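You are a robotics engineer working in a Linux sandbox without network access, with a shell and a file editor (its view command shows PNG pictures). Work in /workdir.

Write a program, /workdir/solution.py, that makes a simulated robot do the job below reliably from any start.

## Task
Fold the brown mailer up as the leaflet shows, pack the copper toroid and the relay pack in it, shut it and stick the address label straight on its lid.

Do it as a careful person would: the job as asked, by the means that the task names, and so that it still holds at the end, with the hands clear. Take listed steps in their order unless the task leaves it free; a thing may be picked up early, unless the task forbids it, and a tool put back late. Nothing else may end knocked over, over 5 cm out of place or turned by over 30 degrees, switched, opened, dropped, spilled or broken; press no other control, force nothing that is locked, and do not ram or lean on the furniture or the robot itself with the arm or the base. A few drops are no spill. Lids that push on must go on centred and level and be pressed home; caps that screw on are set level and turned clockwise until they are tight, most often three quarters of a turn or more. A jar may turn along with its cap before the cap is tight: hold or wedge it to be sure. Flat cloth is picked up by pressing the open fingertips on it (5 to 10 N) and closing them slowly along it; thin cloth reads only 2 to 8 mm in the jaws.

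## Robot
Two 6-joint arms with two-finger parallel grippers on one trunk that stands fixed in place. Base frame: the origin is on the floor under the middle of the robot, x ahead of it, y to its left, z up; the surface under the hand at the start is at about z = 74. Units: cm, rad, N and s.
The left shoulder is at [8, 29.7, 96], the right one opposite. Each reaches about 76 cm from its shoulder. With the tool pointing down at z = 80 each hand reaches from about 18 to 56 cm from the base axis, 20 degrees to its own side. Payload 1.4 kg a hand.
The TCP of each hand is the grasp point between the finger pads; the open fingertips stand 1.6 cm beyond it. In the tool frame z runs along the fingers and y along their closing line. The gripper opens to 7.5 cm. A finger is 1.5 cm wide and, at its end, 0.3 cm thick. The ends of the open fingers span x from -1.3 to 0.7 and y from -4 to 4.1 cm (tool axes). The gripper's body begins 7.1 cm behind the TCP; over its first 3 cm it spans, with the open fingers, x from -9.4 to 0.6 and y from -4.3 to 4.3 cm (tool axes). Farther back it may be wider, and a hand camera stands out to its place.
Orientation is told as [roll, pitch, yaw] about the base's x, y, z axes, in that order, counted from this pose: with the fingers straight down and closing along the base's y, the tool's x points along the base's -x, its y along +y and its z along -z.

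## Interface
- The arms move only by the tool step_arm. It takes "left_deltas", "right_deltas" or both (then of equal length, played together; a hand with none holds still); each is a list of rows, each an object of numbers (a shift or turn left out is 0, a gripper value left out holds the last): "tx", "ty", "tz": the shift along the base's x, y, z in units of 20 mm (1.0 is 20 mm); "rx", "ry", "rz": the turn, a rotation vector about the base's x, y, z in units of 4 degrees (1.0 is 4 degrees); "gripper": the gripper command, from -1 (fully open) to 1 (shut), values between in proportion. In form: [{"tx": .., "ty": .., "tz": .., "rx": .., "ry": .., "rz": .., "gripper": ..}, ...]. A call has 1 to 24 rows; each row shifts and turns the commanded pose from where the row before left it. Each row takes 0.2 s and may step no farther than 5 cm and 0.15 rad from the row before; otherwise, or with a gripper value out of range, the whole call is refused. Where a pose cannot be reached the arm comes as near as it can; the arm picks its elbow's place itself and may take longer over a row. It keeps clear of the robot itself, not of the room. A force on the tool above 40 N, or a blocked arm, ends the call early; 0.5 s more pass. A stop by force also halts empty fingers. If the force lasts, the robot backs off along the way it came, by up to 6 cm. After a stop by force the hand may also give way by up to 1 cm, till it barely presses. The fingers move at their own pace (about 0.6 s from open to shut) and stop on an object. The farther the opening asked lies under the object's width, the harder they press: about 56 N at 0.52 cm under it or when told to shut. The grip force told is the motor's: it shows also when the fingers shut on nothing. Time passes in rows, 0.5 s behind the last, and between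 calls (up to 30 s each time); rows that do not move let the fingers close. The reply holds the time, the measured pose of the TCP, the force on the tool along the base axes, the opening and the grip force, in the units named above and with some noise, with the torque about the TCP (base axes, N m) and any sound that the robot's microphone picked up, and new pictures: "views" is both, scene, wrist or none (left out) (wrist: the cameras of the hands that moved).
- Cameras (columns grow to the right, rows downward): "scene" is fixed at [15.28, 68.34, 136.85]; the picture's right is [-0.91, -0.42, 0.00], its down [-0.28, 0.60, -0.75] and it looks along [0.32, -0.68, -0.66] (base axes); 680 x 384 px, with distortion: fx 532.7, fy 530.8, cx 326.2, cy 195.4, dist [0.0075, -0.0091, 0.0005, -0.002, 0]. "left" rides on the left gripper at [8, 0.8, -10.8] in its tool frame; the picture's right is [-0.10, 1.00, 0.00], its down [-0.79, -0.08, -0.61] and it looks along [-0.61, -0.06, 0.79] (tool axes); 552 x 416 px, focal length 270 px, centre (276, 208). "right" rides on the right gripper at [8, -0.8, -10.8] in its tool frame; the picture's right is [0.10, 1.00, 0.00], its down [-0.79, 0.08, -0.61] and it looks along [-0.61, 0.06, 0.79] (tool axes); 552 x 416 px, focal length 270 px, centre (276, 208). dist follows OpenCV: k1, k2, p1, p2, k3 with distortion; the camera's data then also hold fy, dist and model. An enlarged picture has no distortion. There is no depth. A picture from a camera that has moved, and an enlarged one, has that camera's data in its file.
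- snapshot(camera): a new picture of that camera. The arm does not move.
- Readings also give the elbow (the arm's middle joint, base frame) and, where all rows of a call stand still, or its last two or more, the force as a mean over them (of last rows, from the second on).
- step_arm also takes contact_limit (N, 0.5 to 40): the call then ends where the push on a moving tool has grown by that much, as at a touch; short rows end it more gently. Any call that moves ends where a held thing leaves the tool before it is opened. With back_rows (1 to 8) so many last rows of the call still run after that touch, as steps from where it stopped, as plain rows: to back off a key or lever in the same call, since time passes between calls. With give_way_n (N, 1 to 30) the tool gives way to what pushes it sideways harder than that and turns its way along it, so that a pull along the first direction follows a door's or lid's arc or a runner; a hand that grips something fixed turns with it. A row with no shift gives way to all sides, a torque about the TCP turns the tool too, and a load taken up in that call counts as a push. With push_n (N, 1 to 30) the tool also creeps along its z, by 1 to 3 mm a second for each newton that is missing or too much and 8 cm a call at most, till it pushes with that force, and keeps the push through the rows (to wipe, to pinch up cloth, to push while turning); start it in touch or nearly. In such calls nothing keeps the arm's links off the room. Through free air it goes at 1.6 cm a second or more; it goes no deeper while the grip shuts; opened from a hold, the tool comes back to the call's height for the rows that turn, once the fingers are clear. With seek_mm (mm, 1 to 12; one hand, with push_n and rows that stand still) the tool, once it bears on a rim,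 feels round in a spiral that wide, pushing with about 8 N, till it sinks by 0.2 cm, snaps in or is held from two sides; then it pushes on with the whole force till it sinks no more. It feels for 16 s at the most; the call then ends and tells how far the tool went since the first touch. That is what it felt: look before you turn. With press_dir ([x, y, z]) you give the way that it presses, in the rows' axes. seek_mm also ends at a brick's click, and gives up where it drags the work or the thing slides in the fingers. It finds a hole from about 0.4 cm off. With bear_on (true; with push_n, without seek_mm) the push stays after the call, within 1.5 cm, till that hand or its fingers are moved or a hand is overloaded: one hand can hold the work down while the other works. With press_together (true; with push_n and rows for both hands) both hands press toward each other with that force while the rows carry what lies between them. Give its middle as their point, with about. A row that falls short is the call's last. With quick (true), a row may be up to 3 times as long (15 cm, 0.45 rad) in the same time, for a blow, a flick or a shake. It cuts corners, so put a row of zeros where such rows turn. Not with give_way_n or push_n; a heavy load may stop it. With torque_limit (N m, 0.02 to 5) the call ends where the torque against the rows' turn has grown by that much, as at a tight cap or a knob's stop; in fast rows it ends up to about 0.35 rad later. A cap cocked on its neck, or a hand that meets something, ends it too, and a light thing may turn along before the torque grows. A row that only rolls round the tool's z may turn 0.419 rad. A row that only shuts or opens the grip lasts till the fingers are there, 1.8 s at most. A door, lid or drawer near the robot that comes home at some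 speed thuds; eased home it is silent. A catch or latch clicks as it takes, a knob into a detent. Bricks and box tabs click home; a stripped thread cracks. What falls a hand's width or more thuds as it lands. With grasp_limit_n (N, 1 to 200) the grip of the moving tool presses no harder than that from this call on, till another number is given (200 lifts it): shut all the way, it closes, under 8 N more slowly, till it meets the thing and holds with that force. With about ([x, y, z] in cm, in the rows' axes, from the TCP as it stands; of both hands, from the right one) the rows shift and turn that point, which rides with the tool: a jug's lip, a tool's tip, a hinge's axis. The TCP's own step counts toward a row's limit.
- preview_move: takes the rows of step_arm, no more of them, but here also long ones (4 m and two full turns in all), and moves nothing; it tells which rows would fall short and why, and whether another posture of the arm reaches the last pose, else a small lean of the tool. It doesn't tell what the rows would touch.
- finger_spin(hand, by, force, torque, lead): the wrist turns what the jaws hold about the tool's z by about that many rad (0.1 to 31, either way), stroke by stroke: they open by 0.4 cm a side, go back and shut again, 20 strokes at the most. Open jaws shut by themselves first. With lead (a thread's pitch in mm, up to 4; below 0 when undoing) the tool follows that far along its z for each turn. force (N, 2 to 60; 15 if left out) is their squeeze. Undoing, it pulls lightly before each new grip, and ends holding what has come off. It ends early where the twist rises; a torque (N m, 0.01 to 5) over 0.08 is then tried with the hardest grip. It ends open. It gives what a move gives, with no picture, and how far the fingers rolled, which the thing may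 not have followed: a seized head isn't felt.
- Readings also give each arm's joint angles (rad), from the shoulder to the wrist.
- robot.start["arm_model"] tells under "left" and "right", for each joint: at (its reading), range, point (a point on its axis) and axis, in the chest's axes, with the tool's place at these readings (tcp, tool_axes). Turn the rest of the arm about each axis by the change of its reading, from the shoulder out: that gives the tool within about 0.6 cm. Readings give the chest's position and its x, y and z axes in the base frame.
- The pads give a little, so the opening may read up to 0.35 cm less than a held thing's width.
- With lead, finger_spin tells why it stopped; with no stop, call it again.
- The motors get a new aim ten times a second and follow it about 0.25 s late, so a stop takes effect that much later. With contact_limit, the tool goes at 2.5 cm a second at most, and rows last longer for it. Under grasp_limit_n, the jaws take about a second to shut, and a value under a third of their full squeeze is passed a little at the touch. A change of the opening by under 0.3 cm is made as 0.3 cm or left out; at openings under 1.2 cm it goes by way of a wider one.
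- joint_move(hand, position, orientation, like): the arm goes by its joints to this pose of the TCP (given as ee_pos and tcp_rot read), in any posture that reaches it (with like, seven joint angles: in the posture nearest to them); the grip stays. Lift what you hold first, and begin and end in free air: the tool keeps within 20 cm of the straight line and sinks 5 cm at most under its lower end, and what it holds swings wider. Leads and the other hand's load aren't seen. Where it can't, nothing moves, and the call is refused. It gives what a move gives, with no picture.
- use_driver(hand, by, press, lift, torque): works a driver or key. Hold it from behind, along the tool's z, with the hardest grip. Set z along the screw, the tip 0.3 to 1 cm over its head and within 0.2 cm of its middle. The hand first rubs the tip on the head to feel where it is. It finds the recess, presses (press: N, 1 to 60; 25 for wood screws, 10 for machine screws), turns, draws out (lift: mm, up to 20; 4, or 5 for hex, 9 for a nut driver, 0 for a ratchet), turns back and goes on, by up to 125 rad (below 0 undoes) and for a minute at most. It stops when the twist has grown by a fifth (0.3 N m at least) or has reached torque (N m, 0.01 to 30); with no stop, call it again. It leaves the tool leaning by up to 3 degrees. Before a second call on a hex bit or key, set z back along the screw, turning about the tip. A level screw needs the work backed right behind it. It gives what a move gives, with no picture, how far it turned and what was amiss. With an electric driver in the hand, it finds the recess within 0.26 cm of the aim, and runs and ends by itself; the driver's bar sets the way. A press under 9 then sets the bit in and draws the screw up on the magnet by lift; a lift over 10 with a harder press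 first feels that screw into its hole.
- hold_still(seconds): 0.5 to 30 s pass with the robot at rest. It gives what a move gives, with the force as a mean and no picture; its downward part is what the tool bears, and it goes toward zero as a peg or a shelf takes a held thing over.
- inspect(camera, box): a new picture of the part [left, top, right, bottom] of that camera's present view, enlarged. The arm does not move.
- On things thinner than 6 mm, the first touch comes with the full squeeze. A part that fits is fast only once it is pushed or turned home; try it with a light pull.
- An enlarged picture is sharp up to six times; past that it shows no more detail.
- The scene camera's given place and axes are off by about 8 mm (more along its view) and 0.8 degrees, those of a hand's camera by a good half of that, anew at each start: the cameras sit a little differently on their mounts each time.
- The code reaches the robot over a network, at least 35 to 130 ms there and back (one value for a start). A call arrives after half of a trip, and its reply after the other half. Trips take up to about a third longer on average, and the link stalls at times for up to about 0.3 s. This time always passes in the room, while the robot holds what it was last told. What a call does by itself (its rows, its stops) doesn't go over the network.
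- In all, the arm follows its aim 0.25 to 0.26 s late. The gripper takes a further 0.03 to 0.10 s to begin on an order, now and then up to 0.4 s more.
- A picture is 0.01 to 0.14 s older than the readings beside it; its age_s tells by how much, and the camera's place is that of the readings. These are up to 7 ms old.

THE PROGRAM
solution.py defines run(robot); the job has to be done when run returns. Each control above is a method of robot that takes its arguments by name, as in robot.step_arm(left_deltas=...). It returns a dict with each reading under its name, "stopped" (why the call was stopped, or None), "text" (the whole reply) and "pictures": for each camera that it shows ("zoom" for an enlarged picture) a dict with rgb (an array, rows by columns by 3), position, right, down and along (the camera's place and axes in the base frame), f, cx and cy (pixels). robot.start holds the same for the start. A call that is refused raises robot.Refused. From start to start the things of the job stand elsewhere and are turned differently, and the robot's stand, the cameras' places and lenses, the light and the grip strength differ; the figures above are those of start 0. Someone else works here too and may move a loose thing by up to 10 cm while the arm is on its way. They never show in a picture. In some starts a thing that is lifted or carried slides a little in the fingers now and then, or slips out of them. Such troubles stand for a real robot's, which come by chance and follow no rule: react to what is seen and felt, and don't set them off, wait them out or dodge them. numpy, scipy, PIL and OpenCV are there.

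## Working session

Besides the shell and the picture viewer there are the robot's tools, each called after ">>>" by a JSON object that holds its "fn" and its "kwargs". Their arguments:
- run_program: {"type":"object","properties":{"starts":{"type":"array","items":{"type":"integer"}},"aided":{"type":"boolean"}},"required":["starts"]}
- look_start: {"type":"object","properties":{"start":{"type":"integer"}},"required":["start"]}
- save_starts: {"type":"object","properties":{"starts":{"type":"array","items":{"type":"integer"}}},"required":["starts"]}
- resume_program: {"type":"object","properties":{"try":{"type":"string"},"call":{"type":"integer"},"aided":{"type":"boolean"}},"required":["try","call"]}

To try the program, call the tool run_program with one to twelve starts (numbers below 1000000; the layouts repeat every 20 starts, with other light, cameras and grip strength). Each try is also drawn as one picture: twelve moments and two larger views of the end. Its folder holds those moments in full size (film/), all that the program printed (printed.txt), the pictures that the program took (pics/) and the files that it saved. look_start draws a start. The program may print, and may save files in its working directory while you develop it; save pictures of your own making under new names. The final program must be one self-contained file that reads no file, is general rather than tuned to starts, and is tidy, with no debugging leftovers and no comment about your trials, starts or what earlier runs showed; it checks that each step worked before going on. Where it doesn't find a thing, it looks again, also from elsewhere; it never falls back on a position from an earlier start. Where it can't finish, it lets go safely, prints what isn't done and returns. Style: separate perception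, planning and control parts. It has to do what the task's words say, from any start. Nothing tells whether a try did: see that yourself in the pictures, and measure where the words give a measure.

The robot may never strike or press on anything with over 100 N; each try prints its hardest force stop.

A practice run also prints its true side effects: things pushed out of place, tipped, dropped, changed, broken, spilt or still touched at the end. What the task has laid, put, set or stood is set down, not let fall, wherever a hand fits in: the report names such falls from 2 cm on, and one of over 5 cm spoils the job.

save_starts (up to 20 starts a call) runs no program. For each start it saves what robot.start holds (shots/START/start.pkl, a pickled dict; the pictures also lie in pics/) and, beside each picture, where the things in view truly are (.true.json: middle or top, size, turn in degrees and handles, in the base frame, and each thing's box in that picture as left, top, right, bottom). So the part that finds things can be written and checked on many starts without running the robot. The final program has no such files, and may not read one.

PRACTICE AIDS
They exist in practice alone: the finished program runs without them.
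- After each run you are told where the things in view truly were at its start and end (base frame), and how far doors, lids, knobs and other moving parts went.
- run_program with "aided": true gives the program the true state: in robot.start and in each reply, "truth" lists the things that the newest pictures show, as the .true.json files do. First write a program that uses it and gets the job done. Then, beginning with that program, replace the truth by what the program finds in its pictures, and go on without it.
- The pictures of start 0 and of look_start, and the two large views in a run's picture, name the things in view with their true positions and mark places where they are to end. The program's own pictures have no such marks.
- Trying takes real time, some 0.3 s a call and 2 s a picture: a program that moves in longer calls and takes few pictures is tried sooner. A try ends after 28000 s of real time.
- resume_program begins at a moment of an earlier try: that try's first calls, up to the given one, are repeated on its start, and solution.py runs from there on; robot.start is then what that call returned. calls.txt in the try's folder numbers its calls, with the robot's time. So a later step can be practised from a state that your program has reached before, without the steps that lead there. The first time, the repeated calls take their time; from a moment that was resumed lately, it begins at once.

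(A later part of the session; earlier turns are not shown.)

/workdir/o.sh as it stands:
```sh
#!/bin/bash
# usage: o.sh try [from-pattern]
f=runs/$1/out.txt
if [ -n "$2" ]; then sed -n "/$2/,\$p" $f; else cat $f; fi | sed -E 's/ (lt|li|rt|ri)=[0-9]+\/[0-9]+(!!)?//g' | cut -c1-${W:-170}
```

```bash
cd /workdir; ./o.sh 140_start189 "TASK lid" | grep "pressed\|obs" | cut -c1-150; grep -n "def fitting" -B2 -A6 src/*.py; grep -n "def choose_hold" -A28 src/*.py; grep -n "^FINGERTIP\|^TIP\|^HEIGHT\|^CARD\|HALF_WIDTH *[=,]" src/0*.py src/1*.py src/2*.py | head; cat sub.py; cat build.py; grep -h -B1 -A3 "pressed\[" runs/1[234]*_start*/out.txt | grep -A0 "obs\[" | grep "lid=\(74\|80\|88\)"; grep -l "lid=\(74\|80\)/" runs/1[234]*_start*/out.txt
```

```text
     pressed[666] l tip [-0.4 -2.8  6.7] w 6.44 f [0.7, 2.1, 17.8]  lid=65 front=91 tuck=95 lg=89 rg=88 back=91
  obs[675] box [ 37.9   3.5 -80.9] err [-0.3 -0.3 -0.9] lid=35/35 tuck=81/79 lg=89/89 rg=87/89
  obs[688] box [ 37.7   5.9 -90.1] err [-0.2 -0.3 -1.1] lid=35/35 tuck=81/79 lg=89/89 rg=87/89
     pressed[714] l tip [-0.6 -3.5  6.4] w 6.41 f [1.5, 2.4, 17.4]  tuck=68 front=91 lid=83 rg=88 lg=89
  obs[723] box [ 39.1   5.9 -90.4] err [-0.4 -0.3 -0.4] lid=51/53 tuck=79/74 lg=89/89 rg=87/91
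     pressed[753] l tip [-0.9 -3.7  6.5] w 6.41 f [0.0, 3.0, 19.4]  tuck=68 front=91 lid=83 rg=88 lg=89
  obs[762] box [ 40.8   5.6 -90.2] err [-0.4 -0.3 -0.2] lid=47/50 tuck=71/66!! lg=89/90 rg=87/91
     pressed[792] l tip [-1.  -3.8  6.6] w 6.35 f [1.3, 1.5, 18.0]  tuck=66 front=91 lid=83 rg=88 lg=89
  obs[801] box [ 42.5   5.3 -89.9] err [-0.4 -0.4 -0.9] lid=46/48 tuck=73/71 lg=89/90 rg=87/90
  obs[812] box [ 37.7   6.1 -88.4] err [-0.3 -0.3 -0.4] lid=46/48 tuck=73/68 lg=89/90 rg=87/90
     pressed[838] l tip [-1.  -3.7  6.5] w 6.38 f [1.3, 2.2, 17.8]  tuck=65 front=91 lid=83 rg=88 lg=89
  obs[847] box [ 39.5   6.  -89.6] err [-0.3 -0.4 -0.6] lid=51/53 tuck=76/72 lg=89/89 rg=87/91
src/37_places.py-4-
src/37_places.py-5-
src/37_places.py:6:def fitting(room, frame, ways, angles):
src/37_places.py-7-    """The first of these ways to work on the mailer for which there is room when it lies in this frame, or None."""
src/37_places.py-8-    return next((way for way in ways if way.fits(room, frame, angles)), None)
src/37_places.py-9-
src/37_places.py-10-
src/37_places.py-11-def mailer_room(room, frames, angles):
src/37_places.py-12-    """For each frame, how far the mailer stays from the things around it, from the robot, and from toppling off the table."""
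src/32_routes.py:116:def choose_hold(room, hand, frame, holds, stroke, states):
src/32_routes.py-117-    """The first of these holds that leaves room for the other hand's stroke and for the panels it moves, or None."""
src/32_routes.py-118-    tools, touched = np.array([hold.tool for hold in holds]), holds[0].touched
src/32_routes.py-119-    tilt = max(state.get("tilt", 0) for state in states) * isinstance(holds[0], FrontGrip)
src/32_routes.py-120-    states = [{**state, "tilt": 0.0} for state in states] if tilt else states
src/32_routes.py-121-    postures = room.postures(hand, frame @ np.stack([tools, [hold.approach for hold in holds]], 1), holds[0].width)
src/32_routes.py-122-    fit = room.leeway(hand, postures, standing_card(frame, [states[0], states[-1]], touched)).min(1) > 0.6
src/32_routes.py-123-    fit &= room.leeway(hand, room.postures(hand, frame @ tools), standing_card(frame, states, touched)) > 0.6
src/32_routes.py-124-    fit &= room.leeway(hand, room.postures(hand, frame @ tilted(tilt) @ tools)) > 0.6
src/32_routes.py-125-    worker = room.commanded(OTHER[hand], [step.within(frame) for step in stroke])
src/32_routes.py-126-    for index in np.flatnonzero(fit):
src/32_routes.py-127-        if clearance(postures.centres[index, :, None], worker.centres, worker.radii).min() > ARM_GAP:
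src/32_routes.py-128-            pushing = room.commanded(hand, [Step(holds[index].tool, force=holds[index].force).within(frame)])
src/32_routes.py-129-            apart = clearance(pushing.centres, worker.centres, worker.radii).min()
src/32_routes.py-130-            if min(room.body_leeway(hand, pushing).min() - 0.4, apart - ARM_GAP) > room.caution:
src/32_routes.py-131-                return holds[index]
src/32_routes.py-132-    return None
src/00_head.py:26:TIP = 1.6  # the fingertips stand this far beyond the TCP
src/00_head.py:27:FINGERTIP = TIP * Z
src/10_mailer.py:4:CARD = 0.15
src/10_mailer.py:5:HALF_LENGTH, HALF_WIDTH, HEIGHT = 8.83, 4.55, 5.62
src/10_mailer.py:45:TIPPING = rad(36)  # the back wall's angle from which on the base is the heavier part
def sub(f,a,b,n=1):
    s=open(f).read(); assert a in s,(f,a); open(f,'w').write(s.replace(a,b) if n==0 else s.replace(a,b,n))
def between(f,a,b,new):
    s=open(f).read(); i=s.index(a); j=s.index(b,i) if b else len(s); open(f,'w').write(s[:i]+new+s[j:])
import sys,glob,re
parts=[open(f).read() for f in sorted(glob.glob('src/*.py'))]
if not sys.argv[1:]:
    parts=[re.sub(r'\n *self\.(bench\.)?note\(.*','',p.replace('\n    def note(self, *_, **__):\n        pass\n','')) for p in parts]
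parts+=[open(f).read() for f in sys.argv[1:]]
open('solution.py','w').write('\n\n'.join(p.strip('\n')+'\n' for p in parts))
compile(open('solution.py').read(),'solution.py','exec')
  obs[655] box [ 37.8   0.1 -95.9] err [-0.6  0.   0.1] lid=74/76 tuck=101/86!! lt=81/89!! li=97/90!! lg=89/89 rt=78/88!! ri=100/89!! rg=90/90
  obs[571] box [ 36.4  11.7 -98.4] err [-1.   0.3  0.6] lid=88/92 li=93/89 lg=90/89 rt=79/88!! ri=99/91!! rg=88/90
  obs[728] box [ 38.    9.8 -83.4] err [-1.6  0.  -0.4] lid=80/82 tuck=97/86!! lt=83/88 li=95/90!! lg=89/90 rt=81/89!! ri=97/90!! rg=88/90
runs/123_start34/out.txt
runs/143_start179/out.txt
```

```bash
cd /workdir && wc -l src/* && cat src/40_control.py
```

```text
   184 src/00_head.py
    98 src/10_mailer.py
   218 src/20_belief.py
   231 src/21_survey.py
   224 src/22_tracking.py
   175 src/30_reach.py
   132 src/32_routes.py
   213 src/35_strokes.py
   386 src/36_pushes.py
   204 src/37_places.py
   284 src/38_things.py
   267 src/40_control.py
   218 src/45_watching.py
   369 src/50_folding.py
   191 src/55_things.py
   275 src/60_job.py
  3669 total
# ---------------------------------------------------------------- control

JOINT_FRICTION = rad([0.42, 0.45, 0.5, 0.88, 1.0, 0.9])  # how far each joint trails its command without a load
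LOAD_FRICTION = vec(0.15, 0.16, 0.165, 0.06, 0.1, 0.1)  # the share of its load that adds to that
SAG = 0.04  # the share of the arm's weight that the motors leave uncarried
JOINT_DELAY = vec(0, 0, 0, 0.9, 0.9, 0.8)  # rows by which the wrist follows later than the arm
WRIST_LEVERS = vec(0, 0, 0, 24, 17, 2)  # cm from the wrist's joints to the fingertips


class Arm:
    """One arm: turns true tool poses into commands, with its errors and friction allowed for."""

    def __init__(self, start, hand, belief):
        self.hand, self.belief = hand, belief
        self.kinematics = Kinematics(start, hand)
        self.drive, self.trim, self.lead = np.zeros((3, 6))
        self.width, self.lost = OPEN, False
        self.read(start)
        self.command = self.reading
        self.aim = self.q
        self.mount = inv(self.reading) @ Picture(start["pictures"][hand], hand).read

    def read(self, reply):
        self.reading = read_pose(reply, self.hand)
        self.q = self.kinematics.solve(self.reading, self.kinematics.angles(reply))[0]
        self.opening = reply[self.hand + "_grip_width"]

    def forget_command(self):
        self.command, self.aim = self.reading, self.q

    def basis(self, q):
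        return error_basis(self.kinematics, q, self.drive)

    def true_pose(self, q):
        return twisted(self.kinematics.chain(q)[0], self.belief.arm_error(self.hand, self.basis(q)))

    @property
    def tool(self):
        return self.true_pose(self.q)

    @property
    def goal(self):
        return self.true_pose(self.aim)

    def shortfalls(self):
        """By how much each joint's error keeps the two fingertips from their aims."""
        tool, points, axes = self.kinematics.chain(self.q)
        tips = apply(tool, [[0, s * self.width / 2, TIP] for s in (-1, 1)])
        return np.hstack([np.cross(axes, tip - points) for tip in tips]) * (self.aim - self.q)[:, None] / math.sqrt(2)

    @property
    def miss(self):
        return np.linalg.norm(self.shortfalls().sum(0))

    def weight(self, q):
        """By how much the arm's own weight would bend its joints."""
        return -100 * gravity_torques(*self.kinematics.chain(q)) / self.kinematics.STIFFNESS

    def joints_for(self, target, seed):
        """Joint readings at which the tool is truly at the target, and the miss in cm."""
        q = seed
        for _ in range(2):
            error = self.belief.arm_error(self.hand, self.basis(q))
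            q, miss = self.kinematics.solve(twisted(target, -error), q)
        return q, miss

    def correct(self):
        """Sets the leads so that the joints that are most to blame take out part of the last move's error."""
        error, shares = self.aim - self.q, self.shortfalls()
        off = shares @ unit(shares.sum(0)) > max(0.04, self.miss / 4)
        onward = np.clip(self.trim + 0.6 * error, -rad(1), rad(1))
        backward = -0.3 * np.sign(error) * (JOINT_FRICTION + LOAD_FRICTION * np.abs(self.weight(self.aim)))
        self.trim = np.where(off, np.where(error * self.drive > 0, onward, backward), self.trim)
        self.drive = np.where(off, np.sign(error), self.drive)

    def course(self, path):
        """The joint angles from the present aim through a list of steps."""
        angles = [self.aim]
        for step in path:
            q, miss = self.joints_for(step.target, angles[-1])
            if miss > 0.3:
                raise Trouble(f"out of the {self.hand} arm's reach")
            angles.append(q)
        return angles

    def rows(self, path, angles):
        """The commands for a list of steps and their course, and one more in which the wrist comes to rest."""
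        moves = np.diff(angles + angles[-1:] * 2, axis=0)
        ahead = JOINT_DELAY * (moves[:-1] + moves[1:]) / 2
        ahead[0] += JOINT_DELAY * moves[0] / 2
        rows = []
        for step, q, extra in zip(path + path[-1:], angles[1:] + angles[-1:], ahead):
            self.width = self.width if step.width is None else step.width
            rows.append(self.row(q, step.force, step.at, extra))
        return rows

    def row(self, q, force=None, at=None, ahead=0.0):
        """The next command on the way to these joint angles, while pushing with a force."""
        lead = np.zeros(6) if force is None else self.kinematics.lead(q, force, at)
        drive = np.clip(self.drive + (q - self.aim + 0.2 * (lead - self.lead)) / rad(0.05), -1, 1)
        self.trim = np.where(drive * self.drive > 0, self.trim, 0) * np.exp(-np.abs(q - self.aim) / rad(15))
        self.drive, self.aim, self.lead = drive, q, lead
        weight = self.weight(q)
        friction = JOINT_FRICTION + LOAD_FRICTION * np.abs(weight + lead)
        q = q + 0.92 * drive * friction + SAG * weight + self.trim + lead + ahead
        return self.row_toward(self.kinematics.chain(np.clip(q, *(self.kinematics.limits + [0.02, -0.02]).T))[0])

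    def row_toward(self, target):
        """The row that takes the command as far toward a pose as one row may."""
        distance, angle = gap(self.command, target)
        target = blend(self.command, target, min(1.0, 4.9 / max(distance, 1e-9), 0.148 / max(angle, 1e-9)))
        shift = (target[:3, 3] - self.command[:3, 3]) / 2
        turn = deg(rotvec(target[:3, :3] @ self.command[:3, :3].T)) / 4
        self.command = target
        row = dict(zip(("tx", "ty", "tz", "rx", "ry", "rz"), map(float, np.r_[shift, turn])))
        row["gripper"] = float(np.clip(1 - 2 * self.width / OPEN, -1, 1))
        return row

    def renewal(self):
        """The rows that give the last command anew, after a stop has dropped it."""
        last, self.command = self.command, self.reading
        return [self.row_toward(blend(self.reading, last, share)) for share in np.linspace(0.2, 1, 5)]


class Rig:
    """The robot: both arms and the cameras."""

    def __init__(self, robot):
        self.robot, self.belief = robot, Belief()
        self.arms = {hand: Arm(robot.start, hand, self.belief) for hand in HANDS}
        self.room = Room({hand: arm.kinematics for hand, arm in self.arms.items()}, self.belief)
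        self.reply, self.clicks = robot.start, 0

    def call(self, control, **arguments):
        try:
            return getattr(self.robot, control)(**arguments)
        except self.robot.Refused as refusal:
            for arm in self.arms.values():
                arm.lost = True
            raise Trouble(f"the robot refused: {refusal}") from refusal

    def send(self, rows, **options):
        """One call; returns the row in which it ended because a held thing had left the fingers, or None.
        Any stop drops the commands of both hands; a hand that was only holding is then given its command again."""
        self.reply = self.call("step_arm", **{hand + "_deltas": r for hand, r in rows.items()}, **options)
        self.clicks += "click" in str(self.reply.get("heard"))
        stop, short = self.reply["stopped"], "out of reach" in self.reply["text"]
        failed = short or (stop and "left the tool" not in stop)
        for hand, arm in self.arms.items():
            arm.read(self.reply)
            arm.lost |= short and hand in rows
            if stop and (failed or hand in rows):
                arm.forget_command()
        if failed:
            self.room.caution = min(self.room.caution + 0.4 * short, 1.6)
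            raise Trouble("a move fell short" if short else "a hand was stopped")
        if not stop:
            return None
        for hand in set(HANDS) - set(rows):
            self.send({hand: self.arms[hand].renewal()})
        row = re.search(r"row (\d+)", stop)
        return int(row[1]) if row else 1

    def play(self, paths, **options):
        """Plays lists of steps, one for each hand, together, and the slower the farther a wrist has to turn."""
        count = max(map(len, paths.values()))
        paths = {hand: [Step(self.arms[hand].goal)] + path + path[-1:] * (count - len(path)) for hand, path in paths.items()}
        turns = [np.diff(self.room.postures(hand, [step.target for step in path]).q, axis=0) for hand, path in paths.items()]
        parts = np.clip(np.ceil((np.abs(turns) @ WRIST_LEVERS).max(0)), 1, 5).astype(int)
        self.play_rows({hand: [Step(blend(a.target, b.target, (k + 1) / n), b.width, b.force, b.at)
                               for a, b, n in zip(path, path[1:], parts) for k in range(n)] for hand, path in paths.items()},
                       **options)

    def play_rows(self, paths, **options):
        """Plays lists of steps, a row for each step."""
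        first, count = 0, max(map(len, paths.values()))
        while first < count:
            part = range(first, min(first + 23, count))
            steps = {hand: [path[min(i, len(path) - 1)] for i in part] for hand, path in paths.items()}
            courses = {hand: self.arms[hand].course(path) for hand, path in steps.items()}
            stopped = self.send({hand: self.arms[hand].rows(steps[hand], courses[hand]) for hand in paths}, **options)
            first += len(part) if stopped is None else max(1, min(stopped, len(part)) - 1)

    def withdraw(self, paths, **options):
        """Plays steps that take hands away from finished work; a stop on the way is no failure."""
        try:
            self.play(paths, **options)
        except Trouble:
            for hand in paths:
                self.reset_command(hand)

    def wait(self, seconds):
        self.call("hold_still", seconds=seconds)

    def grip(self, hand, width, limit=200):
        """Moves only the fingers, with a limit to their force, and waits for them."""
        self.arms[hand].width = width
        self.send({hand: [{"gripper": 1 - 2 * width / OPEN}] * 2}, grasp_limit_n=limit)

    def reset_command(self, hand):
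        """In free air: has the robot take the hand's present pose for its command."""
        with contextlib.suppress(self.robot.Refused):
            position, orientation, like = (self.reply[hand + name] for name in ("_ee_pos", "_tcp_rot", "_joint angles"))
            self.reply = self.robot.joint_move(hand=hand, position=position, orientation=orientation, like=like)
        self.arms[hand].forget_command()
        self.arms[hand].read(self.reply)
        self.arms[hand].lost = False

    def line(self, start, end, speed=2.5, **step):
        distance, angle = gap(start, end)
        count = max(1, math.ceil(max(distance / speed, angle / min(0.1, speed * 0.06))))
        return [Step(blend(start, end, (i + 1) / count), **step) for i in range(count)]

    def go(self, speed=2.5, width=None, force=None, rest=0, **targets):
        """Straight moves of one or both hands."""
        self.play({hand: self.line(self.arms[hand].goal, target, speed, width=width, force=force)
                   + [Step(target, width, force)] * rest for hand, target in targets.items()})

    def rise(self, hand, height):
        now = {other: self.room.postures(other, arm.goal).q for other, arm in self.arms.items()}
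        stages = sweep(self.room, [now, {**now, hand: lifted(self.room, hand, self.arms[hand].goal, height)}], 3.5, 0.11)
        self.play_rows({hand: [Step(stage[hand]) for stage in stages]})

    def travel(self, widths=None, **targets):
        """Takes one or both hands through free air to these poses; the fingers move on the way."""
        widths = widths or {}
        for hand in targets:
            if self.arms[hand].lost:
                self.reset_command(hand)
        card = apply(self.belief.box, mailer_points(self.belief.angles))
        jaws = {hand: (arm.width, widths.get(hand, arm.width)) for hand, arm in self.arms.items()}
        if any(self.room.postures(hand, tool).margin < 0 for hand, tool in targets.items()):
            raise Trouble("a place is out of reach")
        stages, clear = plan_route(self.room, {hand: arm.goal for hand, arm in self.arms.items()}, targets, jaws, card)
        self.play_rows({hand: [Step(stage[hand], jaws[hand][int(row >= clear)]) for row, stage in enumerate(stages)]
                        for hand in HANDS if hand in targets or hand in widths})
        for hand, target in targets.items():
            if self.arms[hand].miss > 2:
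                self.reset_command(hand)
                self.go(**{hand: target})

    def settle(self, *hands, within=0.12, tries=4):
        """In free air: corrects the hands until their fingertips are where they were sent."""
        for _ in range(tries):
            arms = [self.arms[hand] for hand in hands if self.arms[hand].miss > within]
            if not arms:
                break
            for arm in arms:
                arm.correct()
            self.send({arm.hand: [arm.row(arm.aim) for _ in range(2)] for arm in arms})

    def wrap_picture(self, data, source):
        picture = Picture(data, source)
        joints = [arm.kinematics.chain(arm.q)[1] for hand, arm in self.arms.items() if hand != source]
        picture.sleeves = np.vstack([np.linspace(points[i], points[i + 1], 12) for points in joints for i in (1, 2)])
        if source != "scene":
            arm = self.arms[source]
            picture.tool, picture.basis, picture.mount = arm.reading, arm.basis(arm.q), arm.mount
            picture.opening = arm.opening
        self.belief.place_camera(picture)
        return picture

    def picture(self, source, box=None):
        if box is None:
            return self.wrap_picture(self.call("snapshot", camera=source)["pictures"][source], source)
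        reply = self.call("inspect", camera=source, box=[int(v) for v in box])
        return self.wrap_picture(reply["pictures"]["zoom"], source)
```

```bash
cd /workdir && cat src/60_job.py
```

```text
# ---------------------------------------------------------------- the job


class Job:
    """Decides from the state of things what is to be done next."""

    MOST_TRIES = 6

    def __init__(self, robot):
        self.rig = Rig(robot)
        self.belief, self.room = self.rig.belief, self.rig.room
        self.watcher = Watcher(self.rig)
        self.bench = Bench(self.rig, self.watcher)
        self.handling = Handling(self.bench)
        self.tries, self.done, self.parked, self.layout = collections.Counter(), set(), set(), None
        self.moving = []  # the hinges that the present task may move
        self.misses, self.front_was = 0, -90.0  # tries that have not raised the front wall, and its angle before the last
        self.cramps = 0  # how often in a row no room has been found for the hands
        self.unchecked = False  # whether an item has been handled since the last look into the mailer
        self.laying = None  # the plan for laying the label, once it has been taken

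    def angle(self, name):
        return deg(self.belief.angles[name])

    @property
    def handy(self):
        """Whether the front wall can be gripped."""
        return self.angle("front") > 55 and self.angle("lid") < 66

    def short(self, name, wanted, enough):
        """Whether a panel needs more folding; after some tries a smaller angle will do."""
        return self.angle(name) < (wanted if self.tries[name] < 3 else enough)

    def next_task(self):
        """The next task's name, what does it, and the hinges that it may move; None when all is done."""
        open_sides = [side for side in ("right", "left") if side + " outer" not in self.watcher.locked]
        if "calibration" not in self.done:
            return "calibration", self.calibrate, []
        if "clearing" not in self.done:
            return "clearing", self.clear_the_way, []
        if len(open_sides) == 2 and self.angle("back") < 9 and self.angle("front") < (70 if self.tries["folding over"] < 3 else 55):
            return "front", self.fold_front, ["front"]
        if len(open_sides) == 2 and ("back" not in self.done or self.angle("back") < 50):
            return "back", self.fold_back, ["back", "lid"]
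        for side, end in [(side, "back") for side in open_sides] + [(side, "front") for side in open_sides[::-1]]:
            name = f"{side} {end} ear"
            if self.short(name, 82, 77):
                return name, functools.partial(self.fold_ear, side, end), [end, name]
        if open_sides and self.angle("back") < (81 if self.tries["uprighting"] < 2 else 0):
            return "uprighting", self.upright_back, ["back"]
        if open_sides:
            return "rolling", functools.partial(self.roll, open_sides), ["back"]
        if self.unchecked:
            return "contents", self.check_contents, []
        for item in ITEMS:
            if item.name not in self.done:
                return item.name, functools.partial(self.pack, item), []
        if self.angle("lid") < 22:
            for side in ("right", "left"):
                if self.short(side + " wing", 82, 79):
                    return side + " wing", functools.partial(self.fold_wing, side), ["lid", side + " wing"]
            if self.short("tuck", 50, 42):
                return "tuck", self.fold_tuck, ["lid", "tuck", *WINGS]
        if self.angle("lid") < 66:
            return "lid", self.shut, ["lid", "tuck"]
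        if self.short("lid", 86, 78):
            return "lid", self.press_lid, ["lid"]
        if "label" not in self.done:
            return "label", self.stick_label, ["lid"]
        if "smoothing" not in self.done:
            return "smoothing", self.smooth_label, ["lid"]
        return None

    def work(self):
        """Carries out one task after the other, and looks after each what it has achieved."""
        while (task := self.next_task()) is not None:
            name, action, self.moving = task
            self.tries[name] += 1
            if self.tries[name] > self.MOST_TRIES + {"front": 20, "back": 4, "clearing": 6}.get(name, 0):
                raise Trouble(f"{name}: it did not work out in several tries")
            try:
                action()
                self.bench.release(*HANDS)
                self.room.caution, self.cramps = 0.0, 0
            except Trouble as trouble:
                print(f"{name}: {trouble}")
                self.bench.back_off()
            self.review(self.moving)

    def review(self, hinges):
        """Measures the mailer anew; tries again if that fails."""
        for _ in range(2):
            try:
                return self.watcher.observe(hinges)
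            except Trouble as trouble:
                print(f"looking: {trouble}")
                self.bench.back_off()
        return self.watcher.observe(hinges)

    def prepare(self, planner):
        """A planner's plan for the mailer where it lies; first moves it if there is none, or if it lies awkwardly."""
        goal, before, home, reached = None, None, self.layout.home, []
        near = lambda a, b: gap(a, b)[0] < 0.9 and gap(a, b)[1] < rad(3)
        suits = lambda frame: not any(near(frame, other) for other in reached) and planner(frame) is not None
        for moves in range(10):
            box = self.belief.box
            plan, cost = planner(box), awkwardness(box, home)
            if plan is not None and (cost < 4 or moves > 4 or not self.handy):
                return plan
            if goal is not None and (near(box, goal) or near(box, before)):
                reached.append(goal)
            if goal is None or not suits(goal):
                goal = best_frame(self.room, home, self.belief.angles, suits, urgent=plan is None)
            if plan is not None and (goal is None or cost < awkwardness(goal, home) + 4):
                return planner(box)
            if goal is None:
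                break
            before = box
            self.move(goal)
        self.cramps += 1
        raise Trouble("there is no room for the hands")

    def stroke(self, ways):
        """The first of some ways to work on a panel that there is room for, once the mailer lies well."""
        room = self.room.yielding(0.6 * min(self.cramps, 3))
        return self.prepare(lambda frame: fitting(room, frame, ways(self.belief.angles), self.belief.angles))

    def move(self, goal):
        angles = self.belief.angles
        path = plan_slide(self.room, self.belief.box, goal, angles)
        carry = Carry(self.room, path, angles) if self.handy else None
        if carry is not None and len(carry.path) > 1:
            self.bench.carry(carry)
        else:
            self.bench.slide(Slide(self.room, path, angles))
        self.review(["front"] if self.angle("front") > 5 else [])

    def calibrate(self):
        self.watcher.calibrate()
        self.done.add("calibration")

    def clear_the_way(self):
        """Chooses where the mailer is to be folded, and moves an item that is in the way or hard to reach from there."""
        for item in set(ITEMS) - set(self.watcher.places):
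            self.watcher.search_item(item)
        self.layout = self.layout or Layout(self.room, self.belief.box)
        for item, place in self.watcher.places.items():
            if item.name not in self.parked and not self.layout.suits(self.room, item, place) and self.park(item):
                return
        self.done.add("clearing")

    def park(self, item):
        """Moves an item to a better spot; tells whether there was a way."""
        card = standing_card(self.belief.box, [self.belief.angles])
        place = self.watcher.places[item]
        parking = functools.partial(plan_parking, self.room, item, layout=self.layout, card=card)
        dragging = functools.partial(plan_drag, self.room, item, card=card)
        if parking(place) is not None:
            self.handling.transfer(item, parking, False)
            self.parked.add(item.name)
        elif dragging(place) is not None:
            self.handling.drag(item, dragging)
        else:
            return False
        return True

    def fold_front(self):
        self.misses += self.angle("front") < self.front_was + 4
        self.front_was = self.angle("front")
        hands = HANDS if (self.belief.box[1, 3] > -2) == (self.misses // 3 % 2 == 0) else HANDS[::-1]
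        fold, *pinch = self.stroke(functools.partial(front_wall_raisings, hands)).chosen
        if pinch:
            return self.bench.pinch(*pinch, self.misses)
        self.tries["folding over"] += 1
        self.bench.fold_over(fold)

    def fold_back(self):
        if self.belief.angles["back"] < TIPPING:
            self.bench.tilt_base(self.stroke(base_tilts))
        elif self.angle("back") < 58:
            self.bench.push(self.stroke(functools.partial(back_wall_pushes, end=132)))
        else:
            self.bench.push(self.stroke(wall_creases), 20)
            self.done.add("back")

    def fold_ear(self, side, end):
        if end == "back":
            self.bench.push(self.stroke(functools.partial(back_ear_pushes, side)), 2)
        else:
            self.bench.swing(self.stroke(functools.partial(front_ear_swings, side)), 2)

    def upright_back(self):
        self.bench.push(self.stroke(back_wall_uprightings), 10)

    def roll(self, sides):
        plan = self.stroke(functools.partial(rolls, sides))
        self.moving += family(plan.hand + " outer")
        self.bench.roll(plan)

    def pack(self, item):
        planner = lambda place, box: plan_packing(self.room, item, place, box, self.belief.angles)
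        if item not in self.watcher.places:
            self.watcher.search_item(item)
        place = self.watcher.places[item]
        if planner(place, self.belief.box) is None and not self.layout.can_pack(self.room, item, place) and self.park(item):
            return
        self.prepare(lambda box: planner(self.watcher.places[item], box))
        self.unchecked = True
        self.handling.transfer(item, lambda place: planner(place, self.belief.box), True)
        self.watcher.forget_item(item)

    def check_contents(self):
        inside = self.watcher.contents()
        for item in inside:
            self.watcher.forget_item(item)
        self.done = self.done - {item.name for item in ITEMS} | {item.name for item in inside}
        self.unchecked, self.tries["contents"] = False, 0

    def fold_wing(self, side):
        self.bench.swing(self.stroke(functools.partial(wing_swings, side)), 25)

    def fold_tuck(self):
        self.bench.swing(self.stroke(tuck_swings), 25)

    def shut(self):
        plan, hinges = self.stroke(shuttings), self.moving
        self.moving = hinges + ["back", *WINGS]
        self.bench.shut(plan)
        self.moving = hinges

    def press_lid(self):
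        self.bench.press_lid(*self.prepare(lambda box: lid_press(self.room, box, (0, -2), 13)))

    def take_label(self):
        """Peels the label in a way that lets it be laid; returns the plan for that."""
        self.watcher.find_label_again()
        failures, laying = self.tries["label"] - 1, lambda peel, box: fitting(self.room, box, layings(peel), self.belief.angles)
        takers = list(itertools.islice((peel for peel in peels(failures > 0) if peel.can_take(self.room, self.watcher.label)), 4))
        takers = takers[failures // 2:] + takers[:failures // 2]
        peel = self.prepare(lambda box: next((peel for peel in takers if laying(peel, box)), None))
        self.handling.peel(peel)
        return laying(peel, self.belief.box)

    def stick_label(self):
        self.laying = self.laying or self.take_label()
        if not self.handling.hover(self.laying):
            if self.watcher.label_on_feeder():
                self.laying = None
                self.room.loads.clear()
                raise Trouble("the fingers did not get the label")
            self.handling.hover(self.laying)
        self.done.add("label")
        self.handling.lay(self.laying)

    def smooth_label(self):
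        label = self.watcher.label_on_lid()
        if label is None:
            self.done.remove("label")
            raise Trouble("the label is not on the lid")
        self.handling.smooth(label)
        self.done.add("smoothing")


def run(robot):
    job = Job(robot)
    try:
        job.watcher.find_mounts()
        job.watcher.survey()
        job.work()
        print("The mailer is folded, packed, shut and labelled.")
    except Trouble as trouble:
        print(f"Not done: {trouble}")
        job.bench.back_off()
    with contextlib.suppress(Trouble):
        job.rig.travel(**{hand: rest_pose(hand) for hand in HANDS})
```

```bash
cd /workdir && cat src/30_reach.py
```

```text
# ---------------------------------------------------------------- planning: what the arms can reach

WRIST = vec(-4.4, 0, -16.62)  # where the last two joints' axes meet, in the tool frame


def _between(a, b, count):
    return [np.asarray(a) + (np.asarray(b) - np.asarray(a)) * share for share in np.linspace(0, 1, count)]


def finger_section(back):
    """A finger's extent along the tool's x, and its thickness, so far behind its tip."""
    return -0.55 - 0.87 * back, 0.6, np.interp(back, [0, 2.6, 7], [0.28, 0.65, 2.1])


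def _finger_balls():
    balls = []
    for back in (0.3, 1.1, 2.1, 3.3, 4.7, 6.2, 7.7):
        low, high, thickness = finger_section(back)
        radius = max(thickness / 2, 0.3)
        balls += [(x, thickness / 2, TIP - back, radius)
                  for x in np.linspace(low + radius, high - radius, 2 + int((high - low) / 2.2))]
    balls.append((-8.6, 1.1, -6.3, 1.15))
    return np.vstack([np.array(balls) * [1, side, 1, 1] for side in (-1, 1)])


# Balls that cover a hand with shut fingers (x, y, z in the tool frame, and radius); the fingers' come first, their racks' last.
FINGER_BALLS = len(_finger_balls())
HAND_BALLS = np.vstack(
    [_finger_balls()] + [(x, y, -8.2, 1.0) for x in (-8.6, -5.9, -3.2, -0.4) for y in (-3.5, -1.2, 1.2, 3.5)]
    + [(-4.4, 0, -12.5, 3.3), (*WRIST, 4.0)] + _between((1.5, 0, -11.7, 0.9), (8.7, 0, -11.7, 1.7), 4)
    + [(-8.4, -4.8, -8.2, 0.7), (-0.6, 4.8, -8.2, 0.7)])
JAW_SIDES = np.r_[np.sign(HAND_BALLS[:FINGER_BALLS, 1]), np.zeros(len(HAND_BALLS) - FINGER_BALLS - 2), 1, -1]


class Postures:
    """Closed-form joint angles of one arm for an array of tool poses, and balls that cover the arm."""

    UPPER, FORE, FORE_SKEW, LINK = 26.4, 25.22, rad(13.76), 7.39

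    def __init__(self, kinematics, tools, widths=0.0):
        self.tools, side = tools, -SIDES[kinematics.hand]
        column, shoulder_z = kinematics.points[0], kinematics.points[1, 2]
        axes, origin = tools[..., :3, :3], tools[..., :3, 3]
        wrist = origin + axes @ WRIST
        away = (wrist - column) * [1, 1, 0]
        distance = np.linalg.norm(away, axis=-1)
        out = away / distance[..., None]
        across = np.cross(Z, out)
        dot = lambda a, b: np.sum(a * b, -1)
        in_plane = lambda angle: out * np.sin(angle)[..., None] + Z * np.cos(angle)[..., None]
        along = axes[..., 2]
        dip = (np.arctan2(dot(along, out), along[..., 2]) + rad(80)) % rad(360) - rad(80)
        link, knuckle = in_plane(dip), in_plane(dip + rad(90))
        r, z = distance - self.LINK * np.sin(dip) - 2.0, wrist[..., 2] - self.LINK * np.cos(dip) - shoulder_z
        bend = np.arccos(np.clip((r ** 2 + z ** 2 - self.UPPER ** 2 - self.FORE ** 2) / (2 * self.UPPER * self.FORE), -1, 1))
        lift = np.arctan2(r, z) - np.arctan2(self.FORE * np.sin(bend), self.UPPER + self.FORE * np.cos(bend))
        elbow = bend + self.FORE_SKEW
        spin = np.arctan2(-side * dot(axes[..., 0], np.cross(along, knuckle)), dot(axes[..., 0], knuckle))
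        self.q = np.stack([-side * np.arctan2(out[..., 1], out[..., 0]), lift, elbow, dip - lift - elbow,
                           np.arccos(np.clip(-side * dot(along, across), -1, 1)), spin], -1)
        low, high = kinematics.limits.T
        self.margin = np.minimum(np.minimum(self.q - low, high - self.q).min(-1), bend - rad(33))

        fourth, fore = wrist - self.LINK * link, in_plane(lift + bend)
        arm = (_between(fourth - 24 * fore, fourth - 5 * fore, 6) + [fourth - 1.1 * across, fourth + 1.1 * across]
               + _between(fourth + 2 * link - 5.2 * knuckle, wrist - 6.2 * knuckle, 3))
        own = HAND_BALLS[:, :3] + (np.asarray(widths)[..., None] / 2 * JAW_SIDES)[..., None] * Y
        hand = origin[..., None, :] + own @ np.swapaxes(axes, -1, -2)
        self.centres = np.concatenate([hand, np.stack(arm, -2)], -2)
        self.radii = np.r_[HAND_BALLS[:, 3], [3.0] * 6, [4.3] * 2, [3.7] * 3]


def clearance(a, b, radii, others=None):
    """Least distance between two sets of balls, which have the same radii unless others are given; leading axes broadcast."""
    apart = np.linalg.norm(a[..., :, None, :] - b[..., None, :, :], axis=-1)
    return (apart - radii[:, None] - (radii if others is None else others)).min((-1, -2))


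TIP_CORNERS = np.array([(x, y, TIP) for x in (-0.55, 0.6) for y in (-0.28, 0.28)])
ARM_GAP = 1.5


def tip_corner(axes, direction):
    """The corner of the shut fingertips that lies farthest along a direction."""
    return TIP_CORNERS[np.argmax(TIP_CORNERS @ axes.T @ direction)]


class Block:
    """An obstacle: a box with a pose and half sizes."""

    def __init__(self, place, half):
        self.place, self.half = place, np.asarray(half, float)

    def distance(self, points):
        beyond = np.abs(apply(inv(self.place), points)) - self.half
        return np.linalg.norm(np.maximum(beyond, 0), axis=-1) + np.minimum(beyond.max(-1), 0)


class Balls:
    """An obstacle: an arm in some postures, and a margin around it."""

    def __init__(self, postures, margin):
        self.centres = postures.centres.reshape(-1, 3)
        self.radii = np.resize(postures.radii, len(self.centres)) + margin

    def distance(self, points):
        return (cdist(points.reshape(-1, 3), self.centres) - self.radii).min(1).reshape(points.shape[:-1])


class Room:
    """What the arms have to keep clear of."""

    BEAM = Block(pose((0, 0, 81)), (16.6, 43, 5.3))

    def __init__(self, kinematics, belief):
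        self.kinematics, self.belief, self.things = kinematics, belief, {}
        self.loads = {}  # for a hand that holds something bulky: points of it, in the tool frame
        self.caution = 0.0  # more distance to keep from the robot itself, after it has refused a move
        self.give = 0.0  # how far the hands may bend standing card aside

    def yielding(self, give):
        room = copy.copy(self)
        room.give = give
        return room

    def without(self, *names):
        room = copy.copy(self)
        room.things = {name: thing for name, thing in self.things.items() if name not in names}
        return room

    def beside(self, hand, steps):
        """The room that is left while a hand goes through these steps."""
        room = copy.copy(self)
        room.things = {**self.things, hand: Balls(self.commanded(hand, steps), ARM_GAP + self.caution)}
        return room

    def postures(self, hand, tools, widths=0.0):
        return Postures(self.kinematics[hand], np.asarray(tools), widths)

    def commanded(self, hand, steps):
        """The postures that the motors are sent to for these steps: off by the arm's errors, and farther in a push."""
        arm, tools = self.kinematics[hand], []
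        for step, q in zip(steps, self.postures(hand, [step.target for step in steps]).q):
            tool = step.target if step.force is None else arm.chain(q + arm.lead(q, step.force, step.at))[0]
            tools.append(twisted(tool, -self.belief.arm_error(hand, error_basis(arm, q, 0))))
        return self.postures(hand, tools, [step.width or 0 for step in steps])

    def body_leeway(self, hand, postures):
        """For each posture, how far (cm) it stays from the robot's body and from the joints' limits."""
        centres, radii, own = postures.centres, postures.radii, slice(len(HAND_BALLS))
        column = np.linalg.norm((centres[..., own, :] - self.kinematics[hand].points[0])[..., :2], axis=-1)
        return np.minimum.reduce([(self.BEAM.distance(centres) - radii).min(-1), (column - radii[own] - 8).min(-1),
                                  deg(postures.margin) / 5])

    def balls(self, hand, postures):
        """The centres and radii of the balls that cover an arm and its load."""
        if hand not in self.loads:
            return postures.centres, postures.radii
        load = postures.tools[..., None, :3, 3] + self.loads[hand] @ np.swapaxes(postures.tools[..., :3, :3], -1, -2)
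        return np.concatenate([postures.centres, load], -2), np.r_[postures.radii, np.full(load.shape[-2], 1.5)]

    def leeway(self, hand, postures, card=None):
        """As the body's leeway, with the table, the things on it and these points of card counted in."""
        (centres, radii), body = self.balls(hand, postures), slice(FINGER_BALLS, None)
        gaps = [self.body_leeway(hand, postures), (centres[..., body, 2] - radii[body] - TABLE_Z).min(-1)]
        gaps += [(block.distance(centres) - radii).min(-1) for block in self.things.values()]
        if card is not None and len(card):
            gaps.append((cKDTree(card).query(centres, distance_upper_bound=9)[0] - radii).min(-1) + self.give)
        return np.minimum.reduce(gaps)

    def allows(self, hand, stroke, card, margin=0.4):
        """Whether a hand can go through these steps."""
        postures = self.postures(hand, [step.target for step in stroke], [step.width or 0 for step in stroke])
        return (self.leeway(hand, postures, card).min() > margin
                and self.body_leeway(hand, self.commanded(hand, stroke)).min() > 0.6 + self.caution)
```

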